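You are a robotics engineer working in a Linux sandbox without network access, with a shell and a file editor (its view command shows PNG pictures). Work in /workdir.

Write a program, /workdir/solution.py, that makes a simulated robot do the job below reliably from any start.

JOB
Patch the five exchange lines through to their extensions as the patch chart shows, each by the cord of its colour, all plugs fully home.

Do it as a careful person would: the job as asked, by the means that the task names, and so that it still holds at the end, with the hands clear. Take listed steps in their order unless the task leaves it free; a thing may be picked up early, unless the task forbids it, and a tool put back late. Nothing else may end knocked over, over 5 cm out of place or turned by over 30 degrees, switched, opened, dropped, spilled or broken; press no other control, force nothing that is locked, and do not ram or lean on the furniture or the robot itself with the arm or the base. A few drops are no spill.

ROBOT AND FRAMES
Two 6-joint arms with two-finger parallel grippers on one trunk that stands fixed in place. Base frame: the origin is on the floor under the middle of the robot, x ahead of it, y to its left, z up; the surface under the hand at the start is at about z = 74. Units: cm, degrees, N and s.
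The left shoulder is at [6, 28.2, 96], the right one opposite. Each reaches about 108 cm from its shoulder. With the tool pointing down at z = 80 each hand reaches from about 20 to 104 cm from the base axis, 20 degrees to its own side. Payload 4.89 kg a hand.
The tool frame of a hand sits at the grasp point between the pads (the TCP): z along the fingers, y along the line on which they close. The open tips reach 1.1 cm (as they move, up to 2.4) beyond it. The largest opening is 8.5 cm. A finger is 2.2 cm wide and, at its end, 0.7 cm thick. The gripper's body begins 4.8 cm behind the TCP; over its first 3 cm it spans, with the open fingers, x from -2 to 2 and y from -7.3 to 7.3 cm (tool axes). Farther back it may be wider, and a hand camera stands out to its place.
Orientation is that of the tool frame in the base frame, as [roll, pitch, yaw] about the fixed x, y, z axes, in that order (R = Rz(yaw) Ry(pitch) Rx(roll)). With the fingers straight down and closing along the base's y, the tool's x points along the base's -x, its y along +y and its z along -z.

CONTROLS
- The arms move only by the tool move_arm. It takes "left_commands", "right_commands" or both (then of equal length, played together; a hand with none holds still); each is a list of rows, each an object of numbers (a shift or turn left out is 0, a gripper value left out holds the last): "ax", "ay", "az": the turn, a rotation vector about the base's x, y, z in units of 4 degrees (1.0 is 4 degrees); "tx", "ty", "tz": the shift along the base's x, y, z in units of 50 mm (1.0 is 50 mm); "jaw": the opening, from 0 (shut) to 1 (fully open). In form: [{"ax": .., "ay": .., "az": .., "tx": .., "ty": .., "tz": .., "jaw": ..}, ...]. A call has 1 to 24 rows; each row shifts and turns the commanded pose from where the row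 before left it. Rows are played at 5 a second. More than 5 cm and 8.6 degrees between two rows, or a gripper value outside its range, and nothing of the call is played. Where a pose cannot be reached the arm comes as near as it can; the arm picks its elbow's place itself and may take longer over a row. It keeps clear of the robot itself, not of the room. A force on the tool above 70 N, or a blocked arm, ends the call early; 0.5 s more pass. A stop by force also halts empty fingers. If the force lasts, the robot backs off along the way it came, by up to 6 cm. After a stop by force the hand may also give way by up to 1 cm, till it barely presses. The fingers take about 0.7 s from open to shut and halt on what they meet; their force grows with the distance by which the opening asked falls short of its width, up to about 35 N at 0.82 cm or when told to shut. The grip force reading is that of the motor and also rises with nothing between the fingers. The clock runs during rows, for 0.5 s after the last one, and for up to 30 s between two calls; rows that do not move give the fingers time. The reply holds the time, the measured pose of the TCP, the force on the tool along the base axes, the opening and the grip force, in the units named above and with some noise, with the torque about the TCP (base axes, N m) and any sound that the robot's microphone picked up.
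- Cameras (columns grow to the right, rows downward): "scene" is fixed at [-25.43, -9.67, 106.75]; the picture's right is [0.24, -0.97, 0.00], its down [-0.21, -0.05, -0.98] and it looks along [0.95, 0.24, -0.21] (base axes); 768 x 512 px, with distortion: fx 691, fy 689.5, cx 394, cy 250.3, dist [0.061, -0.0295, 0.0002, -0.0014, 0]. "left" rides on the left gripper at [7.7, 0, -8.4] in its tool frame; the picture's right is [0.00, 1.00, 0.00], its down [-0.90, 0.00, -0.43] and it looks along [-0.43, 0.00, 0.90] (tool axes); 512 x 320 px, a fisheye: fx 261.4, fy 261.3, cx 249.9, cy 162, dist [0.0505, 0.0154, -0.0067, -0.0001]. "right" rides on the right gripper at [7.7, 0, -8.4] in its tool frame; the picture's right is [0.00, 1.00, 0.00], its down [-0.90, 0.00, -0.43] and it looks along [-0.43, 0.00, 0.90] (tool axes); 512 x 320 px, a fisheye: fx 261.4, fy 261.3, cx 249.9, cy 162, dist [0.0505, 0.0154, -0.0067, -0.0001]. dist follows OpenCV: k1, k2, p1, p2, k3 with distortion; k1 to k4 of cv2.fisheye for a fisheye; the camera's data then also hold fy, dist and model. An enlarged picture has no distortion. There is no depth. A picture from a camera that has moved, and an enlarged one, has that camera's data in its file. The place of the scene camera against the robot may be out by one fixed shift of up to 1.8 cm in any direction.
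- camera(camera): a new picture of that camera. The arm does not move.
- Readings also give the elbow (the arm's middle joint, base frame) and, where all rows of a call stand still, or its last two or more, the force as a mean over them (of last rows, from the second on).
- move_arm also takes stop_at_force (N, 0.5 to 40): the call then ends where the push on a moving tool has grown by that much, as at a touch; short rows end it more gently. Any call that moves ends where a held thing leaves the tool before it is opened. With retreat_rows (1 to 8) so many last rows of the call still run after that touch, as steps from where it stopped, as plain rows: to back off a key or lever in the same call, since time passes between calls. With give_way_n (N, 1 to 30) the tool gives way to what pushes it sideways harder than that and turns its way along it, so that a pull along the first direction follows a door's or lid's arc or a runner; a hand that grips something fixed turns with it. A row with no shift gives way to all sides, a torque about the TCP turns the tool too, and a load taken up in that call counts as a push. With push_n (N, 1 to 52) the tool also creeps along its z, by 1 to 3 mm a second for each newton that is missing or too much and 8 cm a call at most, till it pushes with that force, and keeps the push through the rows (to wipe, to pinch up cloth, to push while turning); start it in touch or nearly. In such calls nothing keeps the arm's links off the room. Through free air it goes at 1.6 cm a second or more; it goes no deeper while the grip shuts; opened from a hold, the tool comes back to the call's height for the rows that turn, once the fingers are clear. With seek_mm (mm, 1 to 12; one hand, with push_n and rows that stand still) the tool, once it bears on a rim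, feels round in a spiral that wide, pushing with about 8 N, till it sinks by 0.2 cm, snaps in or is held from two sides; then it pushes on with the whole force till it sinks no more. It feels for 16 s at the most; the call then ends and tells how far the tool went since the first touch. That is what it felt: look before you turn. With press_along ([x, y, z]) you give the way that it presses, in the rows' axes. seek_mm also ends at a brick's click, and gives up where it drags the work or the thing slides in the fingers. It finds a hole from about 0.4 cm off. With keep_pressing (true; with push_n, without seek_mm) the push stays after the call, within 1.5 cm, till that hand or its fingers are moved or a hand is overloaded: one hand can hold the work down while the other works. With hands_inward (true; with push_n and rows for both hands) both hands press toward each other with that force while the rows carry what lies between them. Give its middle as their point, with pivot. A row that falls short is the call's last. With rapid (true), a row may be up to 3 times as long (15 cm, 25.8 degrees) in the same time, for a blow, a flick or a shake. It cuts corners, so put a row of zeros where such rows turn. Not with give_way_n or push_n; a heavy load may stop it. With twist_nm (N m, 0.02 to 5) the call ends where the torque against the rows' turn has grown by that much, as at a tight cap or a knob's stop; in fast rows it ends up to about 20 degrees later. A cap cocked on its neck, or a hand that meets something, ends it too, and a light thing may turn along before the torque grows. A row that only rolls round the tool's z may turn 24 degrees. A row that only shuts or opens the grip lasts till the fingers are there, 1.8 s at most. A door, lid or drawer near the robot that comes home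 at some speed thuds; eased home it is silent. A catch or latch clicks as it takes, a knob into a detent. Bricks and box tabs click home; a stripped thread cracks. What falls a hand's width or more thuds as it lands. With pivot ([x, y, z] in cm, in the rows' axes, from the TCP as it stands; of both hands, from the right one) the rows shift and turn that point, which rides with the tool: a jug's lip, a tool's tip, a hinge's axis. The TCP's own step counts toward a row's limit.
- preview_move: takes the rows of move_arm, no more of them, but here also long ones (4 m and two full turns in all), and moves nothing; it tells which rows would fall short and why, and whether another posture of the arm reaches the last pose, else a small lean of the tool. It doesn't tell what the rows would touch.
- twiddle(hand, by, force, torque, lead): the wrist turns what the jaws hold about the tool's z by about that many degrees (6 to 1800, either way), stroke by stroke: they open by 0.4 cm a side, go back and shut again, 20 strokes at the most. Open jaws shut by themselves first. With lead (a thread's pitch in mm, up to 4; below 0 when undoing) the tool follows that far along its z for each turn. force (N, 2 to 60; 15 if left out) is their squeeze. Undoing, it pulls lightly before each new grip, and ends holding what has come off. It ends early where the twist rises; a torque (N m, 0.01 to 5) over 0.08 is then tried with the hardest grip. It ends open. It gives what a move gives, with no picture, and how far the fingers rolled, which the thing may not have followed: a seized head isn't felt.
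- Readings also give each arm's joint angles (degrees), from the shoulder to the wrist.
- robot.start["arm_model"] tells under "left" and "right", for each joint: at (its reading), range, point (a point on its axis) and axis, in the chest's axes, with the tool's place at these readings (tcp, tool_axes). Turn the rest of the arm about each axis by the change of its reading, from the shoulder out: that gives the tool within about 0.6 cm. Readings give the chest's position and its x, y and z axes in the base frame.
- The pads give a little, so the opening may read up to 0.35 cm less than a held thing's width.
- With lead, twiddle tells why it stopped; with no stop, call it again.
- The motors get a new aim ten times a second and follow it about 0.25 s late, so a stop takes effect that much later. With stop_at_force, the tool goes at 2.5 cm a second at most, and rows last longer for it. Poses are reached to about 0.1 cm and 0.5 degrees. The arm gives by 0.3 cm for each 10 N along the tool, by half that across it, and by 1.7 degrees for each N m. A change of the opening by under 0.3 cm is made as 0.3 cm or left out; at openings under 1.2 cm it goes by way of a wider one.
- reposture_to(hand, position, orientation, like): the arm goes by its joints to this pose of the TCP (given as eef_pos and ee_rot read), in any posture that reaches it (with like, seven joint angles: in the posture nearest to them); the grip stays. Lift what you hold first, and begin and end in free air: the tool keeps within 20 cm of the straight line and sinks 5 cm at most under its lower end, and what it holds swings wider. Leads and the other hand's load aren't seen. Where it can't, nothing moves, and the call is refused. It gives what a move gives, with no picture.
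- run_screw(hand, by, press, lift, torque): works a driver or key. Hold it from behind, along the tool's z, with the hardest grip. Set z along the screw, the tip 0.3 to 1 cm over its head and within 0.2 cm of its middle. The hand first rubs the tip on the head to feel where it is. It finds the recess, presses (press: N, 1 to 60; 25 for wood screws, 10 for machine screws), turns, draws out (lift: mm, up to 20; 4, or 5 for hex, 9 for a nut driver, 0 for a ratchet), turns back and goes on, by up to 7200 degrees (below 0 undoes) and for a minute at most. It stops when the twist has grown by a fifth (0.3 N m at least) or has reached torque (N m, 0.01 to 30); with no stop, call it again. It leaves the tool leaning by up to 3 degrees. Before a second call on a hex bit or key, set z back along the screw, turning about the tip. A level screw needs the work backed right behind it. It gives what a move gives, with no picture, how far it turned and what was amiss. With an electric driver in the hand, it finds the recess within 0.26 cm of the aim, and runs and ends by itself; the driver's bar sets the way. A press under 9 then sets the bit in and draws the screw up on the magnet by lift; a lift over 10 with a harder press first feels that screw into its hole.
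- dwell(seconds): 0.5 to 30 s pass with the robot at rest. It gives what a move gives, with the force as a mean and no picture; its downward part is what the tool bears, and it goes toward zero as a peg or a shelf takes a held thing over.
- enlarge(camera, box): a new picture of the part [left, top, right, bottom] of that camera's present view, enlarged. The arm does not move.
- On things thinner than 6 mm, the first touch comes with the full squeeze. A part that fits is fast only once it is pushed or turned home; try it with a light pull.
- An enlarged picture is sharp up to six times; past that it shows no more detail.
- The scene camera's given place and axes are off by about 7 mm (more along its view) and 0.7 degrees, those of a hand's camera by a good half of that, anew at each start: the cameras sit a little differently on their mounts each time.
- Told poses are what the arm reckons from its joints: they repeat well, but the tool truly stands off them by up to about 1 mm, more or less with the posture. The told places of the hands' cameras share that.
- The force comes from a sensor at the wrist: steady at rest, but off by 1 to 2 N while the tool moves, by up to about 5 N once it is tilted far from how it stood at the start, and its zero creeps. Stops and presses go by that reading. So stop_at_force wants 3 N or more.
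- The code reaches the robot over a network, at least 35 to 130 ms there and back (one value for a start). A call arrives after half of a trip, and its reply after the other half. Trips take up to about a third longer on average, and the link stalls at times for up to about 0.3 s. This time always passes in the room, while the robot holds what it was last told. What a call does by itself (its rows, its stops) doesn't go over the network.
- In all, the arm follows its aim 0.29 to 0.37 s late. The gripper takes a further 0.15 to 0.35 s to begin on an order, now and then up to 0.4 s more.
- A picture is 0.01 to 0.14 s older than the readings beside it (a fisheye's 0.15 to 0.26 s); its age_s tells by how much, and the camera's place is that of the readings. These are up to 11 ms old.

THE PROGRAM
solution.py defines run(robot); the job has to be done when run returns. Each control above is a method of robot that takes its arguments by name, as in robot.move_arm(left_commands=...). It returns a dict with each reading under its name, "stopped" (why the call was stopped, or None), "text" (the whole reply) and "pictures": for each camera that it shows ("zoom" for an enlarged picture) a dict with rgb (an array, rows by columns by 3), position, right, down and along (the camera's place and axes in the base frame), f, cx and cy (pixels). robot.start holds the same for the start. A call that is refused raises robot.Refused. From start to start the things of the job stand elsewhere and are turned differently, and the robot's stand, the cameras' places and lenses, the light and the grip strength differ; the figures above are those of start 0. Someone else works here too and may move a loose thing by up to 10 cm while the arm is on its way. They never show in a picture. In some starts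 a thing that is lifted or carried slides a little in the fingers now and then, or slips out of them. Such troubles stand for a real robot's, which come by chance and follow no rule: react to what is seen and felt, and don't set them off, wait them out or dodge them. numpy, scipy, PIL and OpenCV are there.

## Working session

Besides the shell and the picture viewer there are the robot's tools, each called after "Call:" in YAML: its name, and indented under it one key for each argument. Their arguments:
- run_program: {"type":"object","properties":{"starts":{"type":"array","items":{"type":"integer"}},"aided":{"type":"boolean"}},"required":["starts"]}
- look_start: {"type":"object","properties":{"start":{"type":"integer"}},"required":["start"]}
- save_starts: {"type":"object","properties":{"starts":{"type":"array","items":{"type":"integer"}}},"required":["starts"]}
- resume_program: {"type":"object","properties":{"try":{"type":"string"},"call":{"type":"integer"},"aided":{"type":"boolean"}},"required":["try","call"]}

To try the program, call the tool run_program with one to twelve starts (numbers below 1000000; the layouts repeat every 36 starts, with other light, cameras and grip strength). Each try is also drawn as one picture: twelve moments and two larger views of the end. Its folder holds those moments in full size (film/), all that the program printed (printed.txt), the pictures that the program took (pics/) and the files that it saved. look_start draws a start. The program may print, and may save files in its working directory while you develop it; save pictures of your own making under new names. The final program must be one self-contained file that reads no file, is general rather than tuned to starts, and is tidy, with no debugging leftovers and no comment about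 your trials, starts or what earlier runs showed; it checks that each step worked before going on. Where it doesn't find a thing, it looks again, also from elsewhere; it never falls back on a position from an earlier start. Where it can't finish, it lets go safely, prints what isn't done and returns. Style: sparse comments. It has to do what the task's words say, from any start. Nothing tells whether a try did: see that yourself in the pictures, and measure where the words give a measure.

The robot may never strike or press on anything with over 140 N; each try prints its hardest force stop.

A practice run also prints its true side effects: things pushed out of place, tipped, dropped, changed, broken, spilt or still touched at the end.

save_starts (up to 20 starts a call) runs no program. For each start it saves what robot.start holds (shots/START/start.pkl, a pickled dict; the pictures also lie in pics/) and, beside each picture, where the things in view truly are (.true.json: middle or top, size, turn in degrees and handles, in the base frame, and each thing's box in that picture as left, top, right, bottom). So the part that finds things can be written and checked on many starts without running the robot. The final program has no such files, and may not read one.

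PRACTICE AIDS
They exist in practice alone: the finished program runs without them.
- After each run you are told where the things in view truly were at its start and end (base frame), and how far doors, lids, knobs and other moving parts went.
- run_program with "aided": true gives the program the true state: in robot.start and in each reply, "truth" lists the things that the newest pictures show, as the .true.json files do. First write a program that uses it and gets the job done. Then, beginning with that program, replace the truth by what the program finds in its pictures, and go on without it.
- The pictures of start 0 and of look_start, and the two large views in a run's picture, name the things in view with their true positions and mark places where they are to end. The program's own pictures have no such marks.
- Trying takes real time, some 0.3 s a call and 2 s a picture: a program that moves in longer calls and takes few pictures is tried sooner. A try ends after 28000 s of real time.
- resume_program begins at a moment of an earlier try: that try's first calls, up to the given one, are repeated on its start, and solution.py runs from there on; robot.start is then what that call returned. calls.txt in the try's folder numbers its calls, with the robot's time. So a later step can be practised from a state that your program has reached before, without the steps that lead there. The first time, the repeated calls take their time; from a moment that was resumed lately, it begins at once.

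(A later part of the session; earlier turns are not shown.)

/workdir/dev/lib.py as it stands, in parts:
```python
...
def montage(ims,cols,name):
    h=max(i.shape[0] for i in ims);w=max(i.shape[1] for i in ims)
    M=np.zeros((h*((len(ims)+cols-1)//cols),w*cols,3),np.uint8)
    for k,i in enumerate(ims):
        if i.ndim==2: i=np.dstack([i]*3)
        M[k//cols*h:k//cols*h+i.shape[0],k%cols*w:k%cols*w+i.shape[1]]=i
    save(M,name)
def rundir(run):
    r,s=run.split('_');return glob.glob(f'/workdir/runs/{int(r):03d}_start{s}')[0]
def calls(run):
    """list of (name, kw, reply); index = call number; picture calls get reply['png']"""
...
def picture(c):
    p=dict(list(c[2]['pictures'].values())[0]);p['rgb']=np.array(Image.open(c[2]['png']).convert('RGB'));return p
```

Call:
run_program:
  starts: [31,6,2,3,12,13,14,15,16,17,18,19]
  aided: true

```text
start 31: the program ran to its end; ended at 601 s after 344 calls; force stops 0; side effects: none; picture: runs/010_start31/film.png
truly, at the start (base frame, cm): patch cord middle [65.9, 24.0, 74.3]; jack plug middle [78.6, 23.8, 74.7], turned -104.0 degrees; jack plug middle [77.6, 18.5, 74.7], turned -103.0 degrees; patch cord middle [56.1, 20.2, 74.3]; jack plug middle [68.2, 15.7, 74.7], turned -120.0 degrees; jack plug middle [65.5, 11.3, 74.7], turned -125.0 degrees; patch cord middle [45.1, 14.1, 74.3]; jack plug middle [56.1, 7.4, 74.7], turned -134.0 degrees; jack plug middle [52.6, 3.2, 74.7], turned -134.0 degrees; patch cord middle [45.6, 2.6, 74.3]; jack plug middle [56.0, -4.7, 74.7], turned -138.0 degrees; jack plug middle [52.2, -8.6, 74.7], turned -138.0 degrees; patch cord middle [33.6, -8.8, 74.3]; jack plug middle [46.2, -13.1, 74.7], turned -120.0 degrees; jack plug middle [42.8, -17.4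, 74.7], turned -120.0 degrees; jack field middle [68.4, -10.0, 78.4], turned -133.0 degrees
truly, at the end (base frame, cm): patch cord middle [58.0, 5.9, 76.2]; jack plug middle [72.1, 3.6, 78.2], turned -133.0 degrees; jack plug middle [61.0, -8.2, 78.2], turned -134.0 degrees; patch cord middle [53.4, 0.4, 76.2]; jack plug middle [68.8, 0.1, 78.2], turned -133.0 degrees; jack plug middle [55.1, -14.5, 78.2], turned -134.0 degrees; patch cord middle [46.3, -5.6, 76.2]; jack plug middle [58.4, -11.0, 78.2], turned -133.0 degrees; jack plug middle [52.5, -17.2, 78.2], turned -133.0 degrees; patch cord middle [63.3, 11.4, 76.2]; jack plug middle [77.4, 9.1, 78.2], turned -133.0 degrees; jack plug middle [66.3, -2.7, 78.2], turned -134.0 degrees; patch cord middle [48.7, -4.5, 76.2]; jack plug middle [63.6, -5.5, 78.2], turned -133.0 degrees; jack plug middle [49.9, -20.0, 78.2], turned -133.0 degrees; jack field middle [68.4, -10.0, 78.4], turned -133.0 degrees
All five lines are patched.

start 6: the program ran to its end; ended at 666 s after 362 calls; force stops 0; side effects: none; picture: runs/010_start6/film.png
truly, at the start (base frame, cm): patch cord middle [64.7, 29.0, 74.3]; jack plug middle [75.0, 21.6, 74.7], turned -138.0 degrees; jack plug middle [71.2, 17.7, 74.7], turned -138.0 degrees; patch cord middle [51.0, 21.2, 74.3]; jack plug middle [63.7, 17.1, 74.7], turned -119.0 degrees; jack plug middle [60.4, 12.8, 74.7], turned -119.0 degrees; patch cord middle [42.9, 11.5, 74.5]; jack plug middle [55.7, 8.2, 74.7], turned -118.0 degrees; jack plug middle [52.9, 3.5, 74.7], turned -113.0 degrees; patch cord middle [41.1, 3.6, 74.4]; jack plug middle [51.4, -4.0, 74.7], turned -136.0 degrees; jack plug middle [47.5, -7.7, 74.7], turned -140.0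 degrees; patch cord middle [33.3, -7.5, 74.3]; jack plug middle [45.7, -12.3, 74.7], turned -122.0 degrees; jack plug middle [42.2, -16.4, 74.7], turned -122.0 degrees; jack field middle [66.9, -7.8, 78.4], turned -135.0 degrees
truly, at the end (base frame, cm): patch cord middle [56.8, 8.2, 76.1]; jack plug middle [70.9, 5.6, 78.2], turned -134.0 degrees; jack plug middle [59.5, -5.9, 78.2], turned -135.0 degrees; patch cord middle [52.2, 3.2, 76.3]; jack plug middle [67.5, 2.2, 78.2], turned -134.0 degrees; jack plug middle [53.5, -12.0, 78.2], turned -135.0 degrees; patch cord middle [46.1, -1.9, 76.1]; jack plug middle [56.8, -8.6, 78.2], turned -135.0 degrees; jack plug middle [50.8, -14.7, 78.2], turned -135.0 degrees; patch cord middle [62.1, 13.6, 76.6]; jack plug middle [64.9, -0.5, 78.2], turned 45.0 degrees; jack plug middle [76.2, 11.0, 78.2], turned 46.0 degrees; patch cord middle [46.8, -2.1, 76.7]; jack plug middle [62.2, -3.2, 78.2], turned -134.0 degrees; jack plug middle [48.1, -17.4, 78.2], turned -134.0 degrees; jack field middle [66.9, -7.8, 78.4], turned -135.0 degrees
All five lines are patched.

start 2: the program ran to its end; ended at 603 s after 334 calls; force stops 0; side effects: none; picture: runs/010_start2/film.png
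truly, at the start (base frame, cm): patch cord middle [68.8, 34.9, 75.1]; jack plug middle [75.1, 23.8, 74.7], turned -167.0 degrees; jack plug middle [69.9, 22.2, 74.7], turned -167.0 degrees; patch cord middle [60.1, 22.5, 74.3]; jack plug middle [68.8, 12.5, 74.7], turned -150.0 degrees; jack plug middle [63.8, 10.5, 74.7], turned -150.0 degrees; patch cord middle [46.9, 12.6, 74.3]; jack plug middle [58.1, 6.2, 74.7], turned -132.0 degrees; jack plug middle [54.8, 2.0, 74.7], turned -132.0 degrees; patch cord middle [39.6, 2.0, 74.3]; jack plug middle [51.2, -3.2, 74.7], turned -127.0 degrees; jack plug middle [48.3, -7.8, 74.7], turned -127.0 degrees; patch cord middle [29.4, -2.4, 74.3]; jack plug middle [41.1, -8.8, 74.7], turned -130.0 degrees; jack plug middle [37.0, -12.4, 74.7], turned -130.0 degrees; jack field middle [70.5, -4.6, 78.4], turned -135.0 degrees
truly, at the end (base frame, cm): patch cord middle [60.2, 11.2, 76.2]; jack plug middle [74.5, 8.9, 78.2], turned -135.0 degrees; jack plug middle [63.1, -2.6, 78.2], turned -135.0 degrees; patch cord middle [55.7, 6.1, 76.2]; jack plug middle [71.1, 5.4, 78.2], turned -134.0 degrees; jack plug middle [57.1, -8.7, 78.2], turned -135.0 degrees; patch cord middle [48.4, 0.2, 76.2]; jack plug middle [60.5, -5.3, 78.2], turned -135.0 degrees; jack plug middle [54.4, -11.5, 78.2], turned -135.0 degrees; patch cord middle [66.4, 17.5, 76.6]; jack plug middle [79.9, 14.3, 78.2], turned -134.0 degrees; jack plug middle [68.5, 2.8, 78.2], turned -135.0 degrees; patch cord middle [50.9, 1.4, 76.3]; jack plug middle [65.8, 0.0, 78.2], turned -134.0 degrees; jack plug middle [51.7, -14.2, 78.2], turned -135.0 degrees; jack field middle [70.5, -4.6, 78.4], turned -135.0 degrees
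All five lines are patched.

start 3: the program ran to its end; ended at 596 s after 344 calls; force stops 0; side effects: none; picture: runs/010_start3/film.png
truly, at the start (base frame, cm): patch cord middle [68.8, 29.0, 74.3]; jack plug middle [79.7, 22.7, 74.7], turned -133.0 degrees; jack plug middle [76.4, 18.4, 74.7], turned -133.0 degrees; patch cord middle [55.1, 15.9, 74.4]; jack plug middle [68.4, 14.8, 74.7], turned -109.0 degrees; jack plug middle [66.1, 9.9, 74.7], turned -106.0 degrees; patch cord middle [52.9, 16.7, 74.5]; jack plug middle [60.1, 4.8, 74.7], turned -160.0 degrees; jack plug middle [53.9, 4.4, 74.7], turned -158.0 degrees; patch cord middle [40.3, 1.3, 74.3]; jack plug middle [52.6, -1.7, 74.7], turned -117.0 degrees; jack plug middle [50.5, -6.7, 74.7], turned -117.0 degrees; patch cord middle [31.8, -6.5, 74.3]; jack plug middle [44.1, -11.8, 74.7], turned -125.0 degrees; jack plug middle [40.3, -15.7, 74.7], turned -125.0 degrees; jack field middle [70.2, -5.8, 78.4], turned -134.0 degrees
truly, at the end (base frame, cm): patch cord middle [59.9, 10.2, 76.1]; jack plug middle [74.1, 7.7, 78.2], turned -134.0 degrees; jack plug middle [62.8, -3.9, 78.2], turned -134.0 degrees; patch cord middle [55.4, 4.9, 76.2]; jack plug middle [70.7, 4.3, 78.2], turned -134.0 degrees; jack plug middle [56.8, -10.1, 78.2], turned -134.0 degrees; patch cord middle [48.1, -1.2, 76.0]; jack plug middle [60.2, -6.7, 78.2], turned -134.0 degrees; jack plug middle [54.2, -12.9, 78.2], turned -134.0 degrees; patch cord middle [65.3, 15.7, 76.3]; jack plug middle [79.3, 13.2, 78.2], turned -134.0 degrees; jack plug middle [68.1, 1.5, 78.2], turned -134.0 degrees; patch cord middle [50.1, -0.4, 76.6]; jack plug middle [65.4, -1.2, 78.2], turned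 -134.0 degrees; jack plug middle [51.6, -15.6, 78.2], turned -134.0 degrees; jack field middle [70.2, -5.8, 78.4], turned -134.0 degrees
All five lines are patched.

start 12: the program ran to its end; ended at 598 s after 342 calls; force stops 0; side effects: none; picture: runs/010_start12/film.png
truly, at the start (base frame, cm): patch cord middle [64.7, 27.6, 74.3]; jack plug middle [76.1, 22.1, 74.7], turned -128.0 degrees; jack plug middle [73.1, 17.6, 74.7], turned -128.0 degrees; patch cord middle [54.7, 17.7, 74.3]; jack plug middle [66.6, 11.7, 74.7], turned -128.0 degrees; jack plug middle [62.6, 8.0, 74.7], turned -128.0 degrees; patch cord middle [50.1, 9.8, 74.3]; jack plug middle [61.2, 3.3, 74.7], turned -133.0 degrees; jack plug middle [57.8, -0.9, 74.7], turned -133.0 degrees; patch cord middle [40.5, 3.7, 74.3]; jack plug middle [51.6, -2.5, 74.7], turned -132.0 degrees; jack plug middle [48.3, -6.8, 74.7], turned -132.0 degrees; patch cord middle [29.8, -2.4, 74.3]; jack plug middle [41.3, -9.0, 74.7], turned -131.0 degrees; jack plug middle [37.2, -12.6, 74.7], turned -131.0 degrees; jack field middle [68.8, -6.8, 78.4], turned -135.0 degrees
truly, at the end (base frame, cm): patch cord middle [58.8, 9.3, 76.1]; jack plug middle [72.9, 6.6, 78.2], turned -135.0 degrees; jack plug middle [61.4, -4.8, 78.2], turned -135.0 degrees; patch cord middle [54.0, 4.0, 76.2]; jack plug middle [69.5, 3.2, 78.2], turned -135.0 degrees; jack plug middle [55.3, -10.9, 78.2], turned -135.0 degrees; patch cord middle [46.7, -1.8, 76.2]; jack plug middle [58.7, -7.5, 78.2], turned -135.0 degrees; jack plug middle [52.6, -13.6, 78.2], turned -135.0 degrees; patch cord middle [64.5, 15.0, 76.3]; jack plug middle [78.3, 12.0, 78.2], turned -135.0 degrees; jack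 plug middle [66.8, 0.5, 78.2], turned -135.0 degrees; patch cord middle [49.3, -0.7, 76.3]; jack plug middle [64.1, -2.2, 78.2], turned -135.0 degrees; jack plug middle [49.9, -16.2, 78.2], turned -136.0 degrees; jack field middle [68.8, -6.8, 78.4], turned -135.0 degrees
All five lines are patched.

start 13: the program ran to its end; ended at 641 s after 342 calls; force stops 0; side effects: none; picture: runs/010_start13/film.png
truly, at the start (base frame, cm): patch cord middle [65.4, 28.0, 74.3]; jack plug middle [75.6, 20.5, 74.7], turned -139.0 degrees; jack plug middle [71.8, 16.6, 74.7], turned -139.0 degrees; patch cord middle [54.3, 19.3, 74.4]; jack plug middle [66.8, 12.3, 74.7], turned -127.0 degrees; jack plug middle [60.7, 9.5, 74.7], turned -127.0 degrees; patch cord middle [48.0, 15.7, 74.4]; jack plug middle [57.4, 7.2, 74.7], turned -145.0 degrees; jack plug middle [53.7, 3.5, 74.7], turned -145.0 degrees; patch cord middle [38.1, 4.0, 74.3]; jack plug middle [49.2, -2.1, 74.7], turned -131.0 degrees; jack plug middle [45.9, -6.4, 74.7], turned -131.0 degrees; patch cord middle [28.5, -3.0, 74.3]; jack plug middle [40.7, -8.3, 74.7], turned -125.0 degrees; jack plug middle [36.9, -12.3, 74.7], turned -125.0 degrees; jack field middle [66.2, -9.0, 78.4], turned -142.0 degrees
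truly, at the end (base frame, cm): patch cord middle [58.2, 8.2, 76.2]; jack plug middle [71.9, 3.9, 78.2], turned -142.0 degrees; jack plug middle [59.2, -6.1, 78.2], turned -142.0 degrees; patch cord middle [52.7, 3.0, 76.0]; jack plug middle [68.1, 0.9, 78.2], turned -141.0 degrees; jack plug middle [52.4, -11.4, 78.2], turned -142.0 degrees; patch cord middle [45.6, -1.9, 75.9]; jack plug middle [56.2, -8.5, 78.2], turned -142.0 degrees; jack plug middle [49.4, -13.8, 78.2], turned -142.0 degrees; patch cord middle [65.0, 13.4, 76.3]; jack plug middle [77.8, 8.6, 78.2], turned -141.0 degrees; jack plug middle [65.1, -1.4, 78.2], turned -142.0 degrees; patch cord middle [47.1, -0.8, 76.8]; jack plug middle [62.1, -3.8, 78.2], turned -141.0 degrees; jack plug middle [46.4, -16.2, 78.2], turned -142.0 degrees; jack field middle [66.2, -9.0, 78.4], turned -142.0 degrees
All five lines are patched.

start 14: the program ran to its end; ended at 1073 s after 623 calls; force stops 0; side effects: none; picture: runs/010_start14/film.png
truly, at the start (base frame, cm): patch cord middle [68.7, 28.5, 74.3]; jack plug middle [80.5, 23.9, 74.7], turned -123.0 degrees; jack plug middle [77.9, 19.2, 74.7], turned -123.0 degrees; patch cord middle [58.8, 21.6, 74.3]; jack plug middle [68.8, 12.7, 74.7], turned -143.0 degrees; jack plug middle [64.0, 10.1, 74.7], turned -143.0 degrees; patch cord middle [49.2, 13.2, 74.3]; jack plug middle [60.1, 6.2, 74.7], turned -135.0 degrees; jack plug middle [56.6, 2.1, 74.7], turned -135.0 degrees; patch cord middle [37.6, 1.7, 74.4]; jack plug middle [50.0, -0.9, 74.7], turned -116.0 degrees; jack plug middle [48.1, -5.9, 74.7], turned -114.0 degrees; patch cord middle [36.2, 1.6, 74.6]; jack plug middle [42.8, -10.0, 74.7], turned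 -161.0 degrees; jack plug middle [36.5, -11.2, 74.7], turned -168.0 degrees; jack field middle [70.3, -7.1, 78.4], turned -137.0 degrees
truly, at the end (base frame, cm): patch cord middle [61.6, 9.8, 75.9]; jack plug middle [75.4, 6.3, 78.2], turned -139.0 degrees; jack plug middle [63.2, -4.4, 78.2], turned -139.0 degrees; patch cord middle [55.9, 4.2, 76.0]; jack plug middle [71.8, 3.1, 78.2], turned -139.0 degrees; jack plug middle [56.8, -10.0, 78.2], turned -139.0 degrees; patch cord middle [48.2, -1.1, 76.0]; jack plug middle [60.4, -6.9, 78.2], turned -139.0 degrees; jack plug middle [53.9, -12.6, 78.2], turned -139.0 degrees; patch cord middle [66.2, 9.5, 78.2]; jack plug middle [68.9, 0.6, 78.2], turned 41.0 degrees; jack plug middle [81.1, 11.3, 78.2], turned -138.0 degrees; patch cord middle [55.8, 0.3, 77.5]; jack plug middle [66.1, -1.9, 78.2], turned 41.0 degrees; jack plug middle [51.0, -15.0, 78.2], turned -139.0 degrees; jack field middle [70.4, -6.9, 78.4], turned -139.0 degrees
All five lines are patched.

start 15: the program ran to its end; ended at 707 s after 398 calls; force stops 0; side effects: none; picture: runs/010_start15/film.png
truly, at the start (base frame, cm): patch cord middle [68.4, 31.5, 74.3]; jack plug middle [78.2, 23.5, 74.7], turned -142.0 degrees; jack plug middle [74.2, 19.8, 74.7], turned -142.0 degrees; patch cord middle [52.9, 23.9, 74.3]; jack plug middle [64.4, 17.2, 74.7], turned -131.0 degrees; jack plug middle [60.3, 13.7, 74.7], turned -131.0 degrees; patch cord middle [49.6, 12.9, 74.3]; jack plug middle [60.7, 6.3, 74.7], turned -133.0 degrees; jack plug middle [57.2, 2.1, 74.7], turned -133.0 degrees; patch cord middle [39.2, 7.8, 74.3]; jack plug middle [49.1, 0.0, 74.7], turned -141.0 degrees; jack plug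 middle [45.2, -3.7, 74.7], turned -141.0 degrees; patch cord middle [29.5, -2.8, 74.3]; jack plug middle [41.1, -9.3, 74.7], turned -131.0 degrees; jack plug middle [37.0, -12.9, 74.7], turned -131.0 degrees; jack field middle [65.8, -8.3, 78.4], turned -131.0 degrees
truly, at the end (base frame, cm): patch cord middle [55.7, 7.8, 76.3]; jack plug middle [69.0, 5.4, 78.2], turned -131.0 degrees; jack plug middle [58.3, -6.8, 78.2], turned -131.0 degrees; patch cord middle [50.4, 1.7, 76.3]; jack plug middle [65.8, 1.8, 78.2], turned -131.0 degrees; jack plug middle [52.6, -13.2, 78.2], turned -132.0 degrees; patch cord middle [43.6, -4.6, 76.1]; jack plug middle [55.8, -9.6, 78.2], turned -131.0 degrees; jack plug middle [50.1, -16.1, 78.2], turned -131.0 degrees; patch cord middle [60.7, 13.3, 76.2]; jack plug middle [74.0, 11.1, 78.2], turned -131.0 degrees; jack plug middle [63.3, -1.0, 78.2], turned -131.0 degrees; patch cord middle [45.6, -3.9, 76.1]; jack plug middle [60.8, -3.9, 78.2], turned -131.0 degrees; jack plug middle [47.6, -18.9, 78.2], turned -132.0 degrees; jack field middle [65.8, -8.3, 78.4], turned -131.0 degrees
All five lines are patched.

start 16: the program ran to its end; ended at 663 s after 361 calls; force stops 0; side effects: none; picture: runs/010_start16/film.png
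truly, at the start (base frame, cm): patch cord middle [74.1, 28.7, 74.3]; jack plug middle [82.3, 18.9, 74.7], turned -157.0 degrees; jack plug middle [77.6, 16.4, 74.7], turned -157.0 degrees; patch cord middle [62.4, 19.0, 74.3]; jack plug middle [72.6, 10.5, 74.7], turned -141.0 degrees; jack plug middle [67.9, 7.7, 74.7], turned -141.0 degrees; patch cord middle [56.7, 12.3, 74.3]; jack plug middle [64.4, 2.0, 74.7], turned -155.0 degrees; jack plug middle [59.7, -0.6, 74.7], turned -155.0 degrees; patch cord middle [45.1, 1.2, 74.3]; jack plug middle [55.6, -6.2, 74.7], turned -138.0 degrees; jack plug middle [51.7, -9.7, 74.7], turned -133.0 degrees; patch cord middle [28.5, -5.0, 74.4]; jack plug middle [39.9, -7.7, 74.7], turned 86.0 degrees; jack plug middle [36.9, -14.1, 74.9], turned 37.0 degrees; jack field middle [73.7, -9.6, 78.4], turned -134.0 degrees
truly, at the end (base frame, cm): patch cord middle [63.1, 6.0, 76.1]; jack plug middle [77.5, 3.9, 78.2], turned -134.0 degrees; jack plug middle [66.3, -7.7, 78.2], turned -134.0 degrees; patch cord middle [58.9, 1.1, 76.2]; jack plug middle [74.2, 0.5, 78.2], turned -134.0 degrees; jack plug middle [60.4, -13.9, 78.2], turned -134.0 degrees; patch cord middle [51.8, -4.9, 76.0]; jack plug middle [63.7, -10.5, 78.2], turned -134.0 degrees; jack plug middle [57.7, -16.7, 78.2], turned -134.0 degrees; patch cord middle [69.8, 12.6, 76.4]; jack plug middle [82.8, 9.4, 78.2], turned -134.0 degrees; jack plug middle [71.6, -2.3, 78.2], turned -134.0 degrees; patch cord middle [53.9, -4.9, 78.3]; jack plug middle [69.0, -5.0, 78.2], turned 46.0 degrees; jack plug middle [55.1, -19.4, 78.2], turned 44.0 degrees; jack field middle [73.7, -9.6, 78.4], turned -134.0 degrees
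All five lines are patched.

start 17: the program ran to its end; ended at 703 s after 386 calls; force stops 0; side effects: none; picture: runs/010_start17/film.png
truly, at the start (base frame, cm): patch cord middle [62.4, 30.0, 74.3]; jack plug middle [74.3, 25.7, 74.7], turned -122.0 degrees; jack plug middle [71.8, 21.0, 74.7], turned -122.0 degrees; patch cord middle [55.1, 17.3, 74.3]; jack plug middle [67.4, 12.1, 74.7], turned -124.0 degrees; jack plug middle [63.7, 8.1, 74.7], turned -124.0 degrees; patch cord middle [47.6, 13.1, 74.3]; jack plug middle [58.7, 6.6, 74.7], turned -133.0 degrees; jack plug middle [55.3, 2.4, 74.7], turned -133.0 degrees; patch cord middle [39.1, 6.9, 74.3]; jack plug middle [48.9, -1.1, 74.7], turned -142.0 degrees; jack plug middle [44.9, -4.7, 74.7], turned -142.0 degrees; patch cord middle [32.4, -0.4, 74.3]; jack plug middle [42.2, -9.5, 74.7], turned -144.0 degrees; jack plug middle [37.4, -12.0, 74.7], turned -144.0 degrees; jack field middle [66.0, -9.1, 78.4], turned -139.0 degrees
truly, at the end (base frame, cm): patch cord middle [57.1, 7.6, 76.1]; jack plug middle [71.0, 4.0, 78.2], turned -139.0 degrees; jack plug middle [58.8, -6.7, 78.2], turned -139.0 degrees; patch cord middle [52.1, 2.7, 76.2]; jack plug middle [67.4, 0.8, 78.2], turned -138.0 degrees; jack plug middle [52.3, -12.3, 78.2], turned -139.0 degrees; patch cord middle [44.9, -2.3, 76.0]; jack plug middle [55.9, -9.2, 78.2], turned -139.0 degrees; jack plug middle [49.5, -14.9, 78.2], turned -139.0 degrees; patch cord middle [63.7, 12.9, 76.4]; jack plug middle [76.7, 9.0, 78.2], turned -139.0 degrees; jack plug middle [64.5, -1.7, 78.2], turned -139.0 degrees; patch cord middle [47.1, -1.7, 76.7]; jack plug middle [61.7, -4.2, 78.2], turned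 -139.0 degrees; jack plug middle [46.6, -17.4, 78.2], turned -139.0 degrees; jack field middle [66.0, -9.2, 78.4], turned -139.0 degrees
All five lines are patched.

start 18: the program ran to its end; ended at 806 s after 431 calls; force stops 0; side effects: none; picture: runs/010_start18/film.png
truly, at the start (base frame, cm): patch cord middle [70.7, 32.1, 74.3]; jack plug middle [79.0, 22.3, 74.7], turned -155.0 degrees; jack plug middle [74.3, 19.7, 74.7], turned -155.0 degrees; patch cord middle [57.4, 22.1, 74.3]; jack plug middle [66.9, 12.8, 74.7], turned -146.0 degrees; jack plug middle [62.0, 10.4, 74.7], turned -146.0 degrees; patch cord middle [49.4, 14.0, 74.3]; jack plug middle [60.0, 6.8, 74.7], turned -136.0 degrees; jack plug middle [56.4, 2.7, 74.7], turned -136.0 degrees; patch cord middle [40.7, 12.0, 74.3]; jack plug middle [49.2, 2.5, 74.7], turned -151.0 degrees; jack plug middle [44.6, -0.3, 74.7], turned -152.0 degrees; patch cord middle [30.9, -0.1, 74.3]; jack plug middle [42.6, -6.5, 74.7], turned -130.0 degrees; jack plug middle [38.5, -10.1, 74.7], turned -130.0 degrees; jack field middle [66.5, -8.2, 78.4], turned -140.0 degrees
truly, at the end (base frame, cm): patch cord middle [57.8, 8.6, 76.2]; jack plug middle [71.9, 4.8, 78.2], turned -140.0 degrees; jack plug middle [59.4, -5.5, 78.2], turned -141.0 degrees; patch cord middle [53.2, 4.2, 76.2]; jack plug middle [68.2, 1.7, 78.2], turned -140.0 degrees; jack plug middle [52.8, -11.0, 78.2], turned -141.0 degrees; patch cord middle [46.5, -2.9, 78.1]; jack plug middle [56.5, -8.0, 78.2], turned -140.0 degrees; jack plug middle [49.8, -13.5, 78.2], turned -140.0 degrees; patch cord middle [64.7, 13.8, 76.4]; jack plug middle [77.7, 9.7, 78.2], turned -140.0 degrees; jack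 plug middle [65.3, -0.7, 78.2], turned -140.0 degrees; patch cord middle [47.8, -0.3, 76.5]; jack plug middle [62.3, -3.1, 78.2], turned -141.0 degrees; jack plug middle [46.9, -15.9, 78.2], turned -141.0 degrees; jack field middle [66.5, -8.2, 78.4], turned -140.0 degrees
All five lines are patched.

start 19: the program ran to its end; ended at 686 s after 377 calls; force stops 0; side effects: none; picture: runs/010_start19/film.png
truly, at the start (base frame, cm): patch cord middle [66.9, 33.2, 74.3]; jack plug middle [76.5, 25.0, 74.7], turned -143.0 degrees; jack plug middle [72.5, 21.4, 74.7], turned -143.0 degrees; patch cord middle [51.9, 20.6, 74.5]; jack plug middle [64.6, 16.8, 74.7], turned -117.0 degrees; jack plug middle [61.6, 12.4, 74.7], turned -121.0 degrees; patch cord middle [52.2, 11.7, 74.3]; jack plug middle [62.3, 3.9, 74.7], turned -141.0 degrees; jack plug middle [58.5, 0.0, 74.7], turned -141.0 degrees; patch cord middle [42.6, 5.8, 74.3]; jack plug middle [52.5, -2.1, 74.7], turned -142.0 degrees; jack plug middle [48.5, -5.8, 74.7], turned -142.0 degrees; patch cord middle [27.3, -3.8, 74.3]; jack plug middle [40.5, -5.4, 74.7], turned -108.0 degrees; jack plug middle [38.1, -10.2, 74.7], turned -108.0 degrees; patch chart middle [81.8, -18.6, 89.6], turned -136.0 degrees
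truly, at the end (base frame, cm): patch cord middle [58.7, 9.8, 76.1]; jack plug middle [72.8, 6.9, 78.2], turned -136.0 degrees; jack plug middle [61.2, -4.4, 78.2], turned -136.0 degrees; patch cord middle [53.8, 4.5, 76.3]; jack plug middle [69.3, 3.5, 78.2], turned -136.0 degrees; jack plug middle [55.0, -10.4, 78.2], turned -136.0 degrees; patch cord middle [46.5, -1.2, 76.1]; jack plug middle [58.4, -7.0, 78.2], turned -136.0 degrees; jack plug middle [52.3, -13.0, 78.2], turned -136.0 degrees; patch cord middle [65.4, 15.8, 76.4]; jack plug middle [78.2, 12.2, 78.2], turned -136.0 degrees; jack plug middle [66.6, 0.9, 78.2], turned -136.0 degrees; patch cord middle [49.1, -0.1, 76.3]; jack plug middle [63.9, -1.8, 78.2], turned -136.0 degrees; jack plug middle [49.5, -15.7, 78.2], turned -136.0 degrees; jack field middle [68.5, -6.5, 78.4], turned -136.0 degrees
All five lines are patched.
```

```bash
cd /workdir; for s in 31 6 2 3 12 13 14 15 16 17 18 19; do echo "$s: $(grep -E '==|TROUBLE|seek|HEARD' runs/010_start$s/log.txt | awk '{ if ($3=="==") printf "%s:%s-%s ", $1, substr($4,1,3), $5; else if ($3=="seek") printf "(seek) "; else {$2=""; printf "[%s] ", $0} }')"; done
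```

```text
31: 26:gre-E 52:gre-5 80:blu-D 109:blu-1 136:ora-drag 155:ora-A (seek) 186:ora-2 216:bro-4 243:bro-C (seek) 275:gre-3 304:gre-F 
6: 26:gre-E 55:gre-5 86:blu-D 116:blu-1 142:bro-4 170:bro-C 196:ora-drag 216:ora-A 245:ora-2 273:gre-drag 292:gre-3 321:gre-F 
2: 26:gre-E 53:gre-5 80:blu-D 108:blu-1 137:bro-4 (seek) 165:bro-C (seek) 193:ora-drag 212:ora-A 239:ora-2 265:gre-3 293:gre-F 
3: 26:gre-E 52:gre-5 81:blu-D 112:blu-1 141:bro-4 168:bro-C 196:ora-drag 215:ora-A 242:ora-2 273:gre-3 300:gre-F 
12: 26:gre-E 57:gre-5 85:blu-D 112:blu-1 138:bro-4 165:bro-C 193:ora-drag 212:ora-A 243:ora-2 272:gre-3 (seek) 300:gre-F (seek) 
13: 26:gre-E 53:gre-5 85:blu-D 113:blu-1 142:bro-4 (seek) 172:bro-C (seek) 199:ora-drag 218:ora-A 247:ora-2 275:gre-3 301:gre-F 
14: 26:gre-E 54:gre-5 81:blu-D 108:blu-1 137:bro-4 165:bro-C 191:ora-drag 211:ora-drag 230:ora-A 261:ora-2 314:gre-drag 333:gre-drag 352:gre-F (seek) 379:gre-drag [391  TROUBLE the cord is caught] 398:gre-drag [410  TROUBLE the cord is caught] 417:gre-drag [429  TROUBLE the cord is caught] 436:gre-drag [448  TROUBLE the cord is caught] 455:gre-drag [467  TROUBLE the cord is caught] 474:gre-drag [486  TROUBLE the cord is caught] [487  HEARD heard: thud] 512:gre-drag [521  TROUBLE the fingers did not shut on the cord alone] 528:gre-drag [537  TROUBLE the fingers did not shut on the cord alone] 544:gre-drag [556  TROUBLE the cord is caught] 563:gre-drag [575  TROUBLE the cord is caught] 582:gre-3 
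15: 26:gre-3 (seek) 53:gre-F (seek) 81:gre-E (seek) 111:gre-5 139:blu-D (seek) 167:blu-1 194:ora-drag 213:ora-drag 232:ora-A 259:ora-2 287:bro-4 (seek) 318:bro-drag 338:bro-drag 357:bro-C 
16: 26:gre-E 52:gre-5 79:blu-D 108:blu-1 138:bro-4 168:bro-C 197:ora-drag 216:ora-A 242:ora-2 270:gre-drag 289:gre-3 319:gre-F 
17: 26:gre-E 55:gre-5 83:blu-D 109:blu-1 138:bro-4 167:bro-C (seek) 197:ora-drag 217:ora-drag 236:ora-A 265:ora-2 296:gre-drag 316:gre-3 345:gre-F 
18: 41:gre-E 68:gre-5 97:blu-D 127:blu-1 153:bro-4 181:bro-C 209:ora-drag 228:ora-drag 247:ora-A 275:ora-2 303:gre-3 [318  TROUBLE the cord is caught] 325:gre-drag 345:gre-F 372:gre-drag 391:gre-3 
19: 26:gre-E 58:gre-5 85:blu-D (seek) 115:blu-1 (seek) 145:bro-4 172:bro-C 203:ora-drag 222:ora-A 248:ora-2 [267  TROUBLE the plug is not seen in the fingers] 274:ora-2 303:gre-3 334:gre-F 
```

```bash
cd /workdir; cat dev/ms.py; grep -vE ' (hold|marks|ring|gapmark|down|push|eased) ' runs/010_start14/log.txt | awk '$1>=188 && $1<=420' | cut -c1-170; ls runs/010_start14/k*survey* | tr '\n' ' ' | sed 's#runs/010_start14/##g'
```

```text
# survey montage, cropped: python ms.py cols run:from:to ...
import sys,os
from lib import *
cols=int(sys.argv[1]);ims=[]
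for a in sys.argv[2:]:
    run,*sl=a.split(':');d=rundir(run)
    for f in sorted(glob.glob(f'{d}/k*_survey.jpg'))[slice(*[int(x) if x else None for x in (sl+['',''])[:2]])]:
        im=np.array(Image.open(f).convert('RGB'))[30:470,100:800]
        k=1900/cols/im.shape[1];im=cv2.resize(im,None,fx=k,fy=k,interpolation=cv2.INTER_AREA)
        cv2.putText(im,run+':'+str(int(os.path.basename(f)[1:5])),(4,im.shape[0]-6),0,0.55,(255,0,0),2);ims.append(im)
montage(ims,cols,'a')
191 335 survey [-0.01 -0.    0.  ] 0.01 0.98
191 335 option orange [10.45 12.96] 20 A 1.32 0.1
191 335 option orange [15.3  10.55] 18 2 0.58 0.81
191 335 drag [20.4 21.3] [-29.  26.] 0.69 9.6 [array([-16.82,  20.42]), array([-17.17,  27.78])]
191 335 == orange drag
198 352 shut on cord 0.36 [-0.4 -0.3  0.7]
201 375 dragged [-29.01  26.11   4.59] [-0.8 -1.2  0.4] 0.32 False
211 384 survey [ 0.01 -0.01  0.  ] 0.01 0.98
211 384 option orange [-13.16  19.26] -74 A 0.37 0.77
211 384 option orange [-16.67  21.45] -83 2 5.68 5.81
211 384 drag [-26.3  23.7] [-29.  30.] 0.1 9.8 [array([-17.3 ,  19.92]), array([-21.77,  25.77])]
211 384 == orange drag
218 400 shut on cord 0.36 [-0.9 -0.6  0.5]
220 406 dragged [-29.05  30.01   4.52] [-0.7 -1.4  0.5] 0.36 False
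230 416 survey [-0.04 -0.02  0.  ] -0.02 0.98
230 416 option orange [-19.38  23.53] -60 A 0.35 0.32
230 416 option orange [-12.8   21.77] -52 2 0.42 1.06
230 416 == orange A
232 422 grasp Grasp(landing=0.9, opening=2.0, place=-1.1, retreat=0.0, cost=0.3307606279850006)
239 437 shut 1.4 [-0.3 -1.1  0.2]
240 440 carry [-20.17  24.     9.55] [-0.8 -0.8 -0.5] 1.4 None
241 447 carry [-19.93   9.01   9.43] [-1.  -0.5  0. ] 1.44 None
242 450 carry [-20.02   7.42   6.12] [-0.7 -0.1  0.3] 1.4 None
250 460 enter 1.62 [1.63 2.64 0.9 ] None
261 471 survey [ 0.02 -0.    0.  ] 0.01 0.98
261 471 option orange [-13.58  24.22] -83 2 0.56 0.17
261 471 == orange 2
263 477 grasp Grasp(landing=4.2, opening=2.4, place=-1.1, retreat=0.0, cost=0.5978299379348755)
270 492 shut 1.4 [-0.7 -0.9  0.4]
271 495 carry [-14.56  24.42   9.49] [-0.3 -0.6 -0.5] 1.4 None
272 504 carry [-3.76  9.06  9.44] [-0.2 -0.3  0.3] 1.4 None
273 506 carry [-3.85  7.38  6.19] [-0.8 -0.4 -0.1] 1.4 None
279 514 enter 1.41 [ 2.3  -3.74 -0.3 ] stopped in row 13 (left hand): the force on the tool changed by as much as was asked; the commanded pose now lies on the row's line
294 534 survey [-0.17 -0.2   0.  ] -0.79 0.98
296 540 gap 2 0.36 True 0.53 False
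312 560 survey [ 0.01 -0.01  0.  ] -0.01 0.98
314 565 gap 2 0.06 True 0.35 False
314 565 option green [ 2.52 17.57] -109 3 0.22 0.12
314 565 option green [-14.94  35.47] 179 F 0.23 -0.17
314 565 drag [-14.9  28.7] [-19.  20.] 0.6 33.0 [array([ 1.  , 25.22]), array([-23.99,  24.57])]
314 565 == green drag
321 579 shut on cord 0.36 [-0.2 -0.6  0.3]
323 585 dragged [-19.05  19.98   4.47] [-0.6 -0.8 -0.1] 0.36 False
333 594 survey [-0.01 -0.    0.  ] -0.01 0.98
333 594 option green [ 1.69 19.36] -108 3 0.41 0.35
333 594 option green [-23.15  25.2 ] 144 F 0.0 -1.73
333 594 drag [-19.5  20.2] [ 3. 30.] 0.25 33.4 [array([-17.68,  25.28]), array([ 7.83, 26.13])]
333 594 == green drag
340 611 shut on cord 0.32 [-0.6 -0.5  0.5]
342 623 dragged [ 2.92 29.94  4.49] [ 1.3 -0.6 -0.2] 0.32 False
352 631 survey [-0.01 -0.01  0.  ] 0.01 0.98
352 631 option green [ 1.38 18.7 ] -108 3 0.56 0.51
352 631 option green [ 2.98 29.9 ] -132 F 0.0 0.32
352 631 == green F
354 639 grasp Grasp(landing=-1.4, opening=2.4, place=-1.4, retreat=0.0, cost=0.0)
359 650 shut 1.4 [-0.9 -0.7  0.8]
360 654 carry [ 1.92 28.98  9.45] [-0.3 -0.4 -0.7] 1.4 None
361 665 carry [19.99  9.06  9.48] [ 1.   0.3 -0.2] 1.4 None
362 668 carry [19.99  7.78  6.18] [ 0.3  0.  -0.2] 1.4 None
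367 673 enter 0.17 [-0.34  0.23 -0.2 ] stopped in row 7 (left hand): the force on the tool changed by as much as was asked; the commanded pose now lies on the row's line,
368 687 seek 2.04 clock: 686.7 left_eef_pos: [49.88, -14.15, 80.18] left_ee_rot: [-176.6, -1.5, 133.1] left_wrist_force: [-0.3, 1.3, 0.5] left_mean force: [-4.77, 4.73, 0
379 697 survey [ 0.03 -0.01  0.  ] 0.0 0.98
379 697 option green [ 3.37 16.15] -156 3 0.44 0.31
379 697 drag [ 5.5 10.5] [27. 12.] 8.43 16.0 [array([ 5.67, 15.72])]
379 697 == green drag
386 715 shut on cord 0.36 [-0.3 -0.4  0.3]
388 720 dragged [12.54 11.32  4.53] [-0.2  1.2  0.1] 0.36 True
391 725 TROUBLE the cord is caught
398 729 survey [-0.  0.  0.] -0.01 0.99
398 729 option green [ 6.26 13.77] -124 3 2.31 2.06
398 729 drag [ 1.4 10.6] [27. 24.] 9.78 23.6 [array([13.69, 17.4 ])]
398 729 == green drag
405 749 shut on cord 0.68 [ 0.2 -1.7  2.4]
407 755 dragged [10.21 15.86  4.48] [ 2.8 -0.5 -0.2] 0.68 True
410 761 TROUBLE the cord is caught
417 764 survey [-0.23  0.29  0.  ] -1.36 0.98
417 764 option green [ 8.72 13.37] -103 3 0.02 -0.33
417 764 drag [ 3.8 17.5] [29. 20.] 7.46 21.7 [array([13.2 , 14.95])]
417 764 == green drag
k0026_survey.jpg k0054_survey.jpg k0081_survey.jpg k0108_survey.jpg k0137_survey.jpg k0165_survey.jpg k0191_survey.jpg k0211_survey.jpg k0230_survey.jpg k0261_survey.jpg k0294_survey.jpg k0312_survey.jpg k0333_survey.jpg k0352_survey.jpg k0379_survey.jpg k0398_survey.jpg k0417_survey.jpg k0436_survey.jpg k0455_survey.jpg k0474_survey.jpg k0493_survey.jpg k0512_survey.jpg k0528_survey.jpg k0544_survey.jpg k0563_survey.jpg k0582_survey.jpg k0609_survey.jpg 
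```

```bash
cd /workdir/dev; python ms.py 4 10_14:20:620
```

```text
(no output)
```

View /workdir/view/a.png

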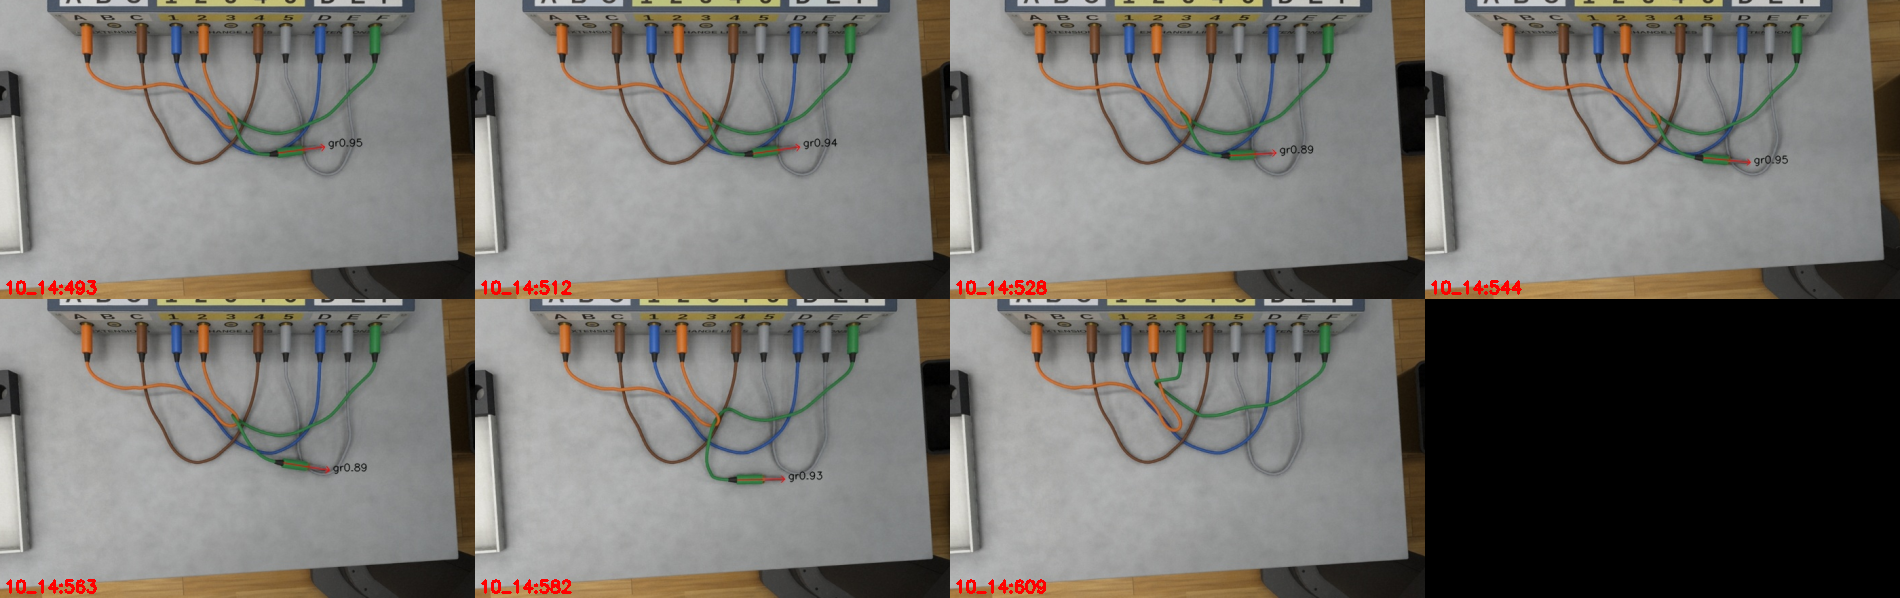

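```bash
cd /workdir/dev; python ms.py 4 10_14:0:1 10_14:6:17
```

```text
(no output)
```

View /workdir/view/a.png

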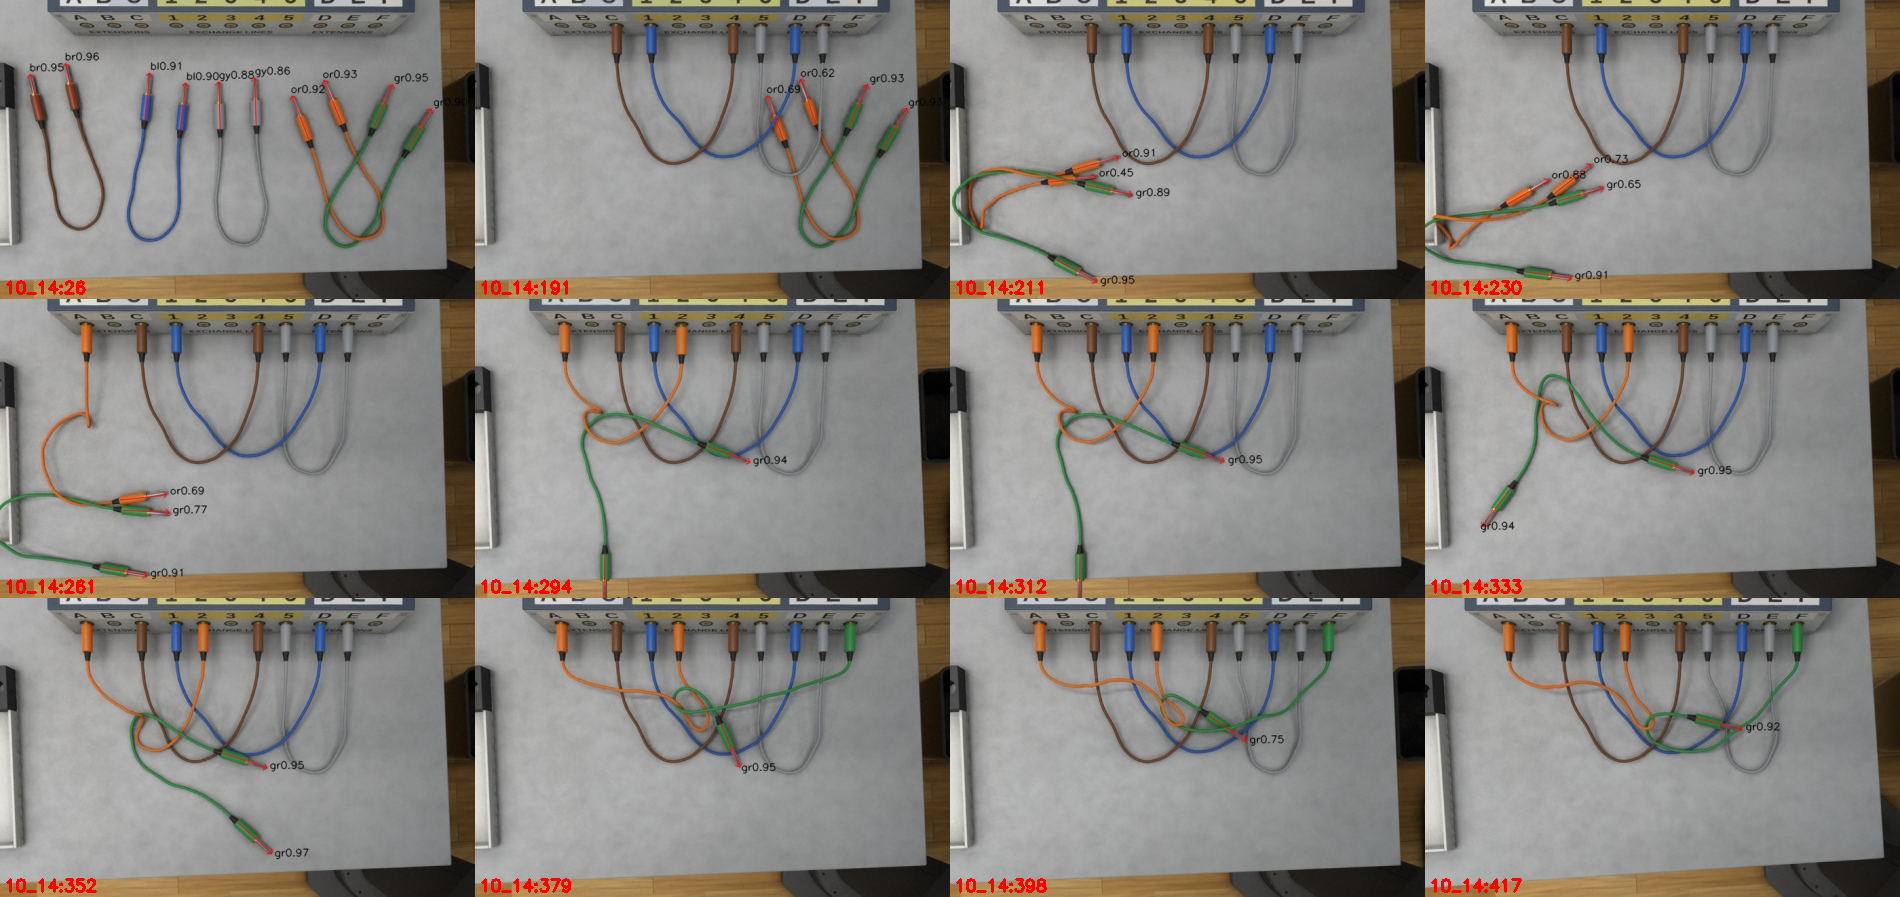

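```bash
cd /workdir/dev; ls ../runs/010_start14/ | grep -E 'k0(19|21)'; python - <<'E'
from lib import *
d=rundir('10_14')
a=np.array(Image.open(d+'/k0191_drag.jpg'))[100:460,500:860]
ims=[cv2.resize(a,None,fx=1.6,fy=1.6,interpolation=cv2.INTER_CUBIC)]+[cv2.resize(np.array(Image.open(f)),None,fx=1.6,fy=1.6,interpolation=cv2.INTER_CUBIC) for f in sorted(glob.glob(d+'/k019*_look.jpg'))]
C=calls('10_14');ims.append(picture(C[193])['rgb'])
montage(ims,3,'a')
E
```

```text
k0191_drag.jpg
k0191_survey.jpg
k0193_look.jpg
k0211_drag.jpg
k0211_survey.jpg
k0213_look.jpg
```

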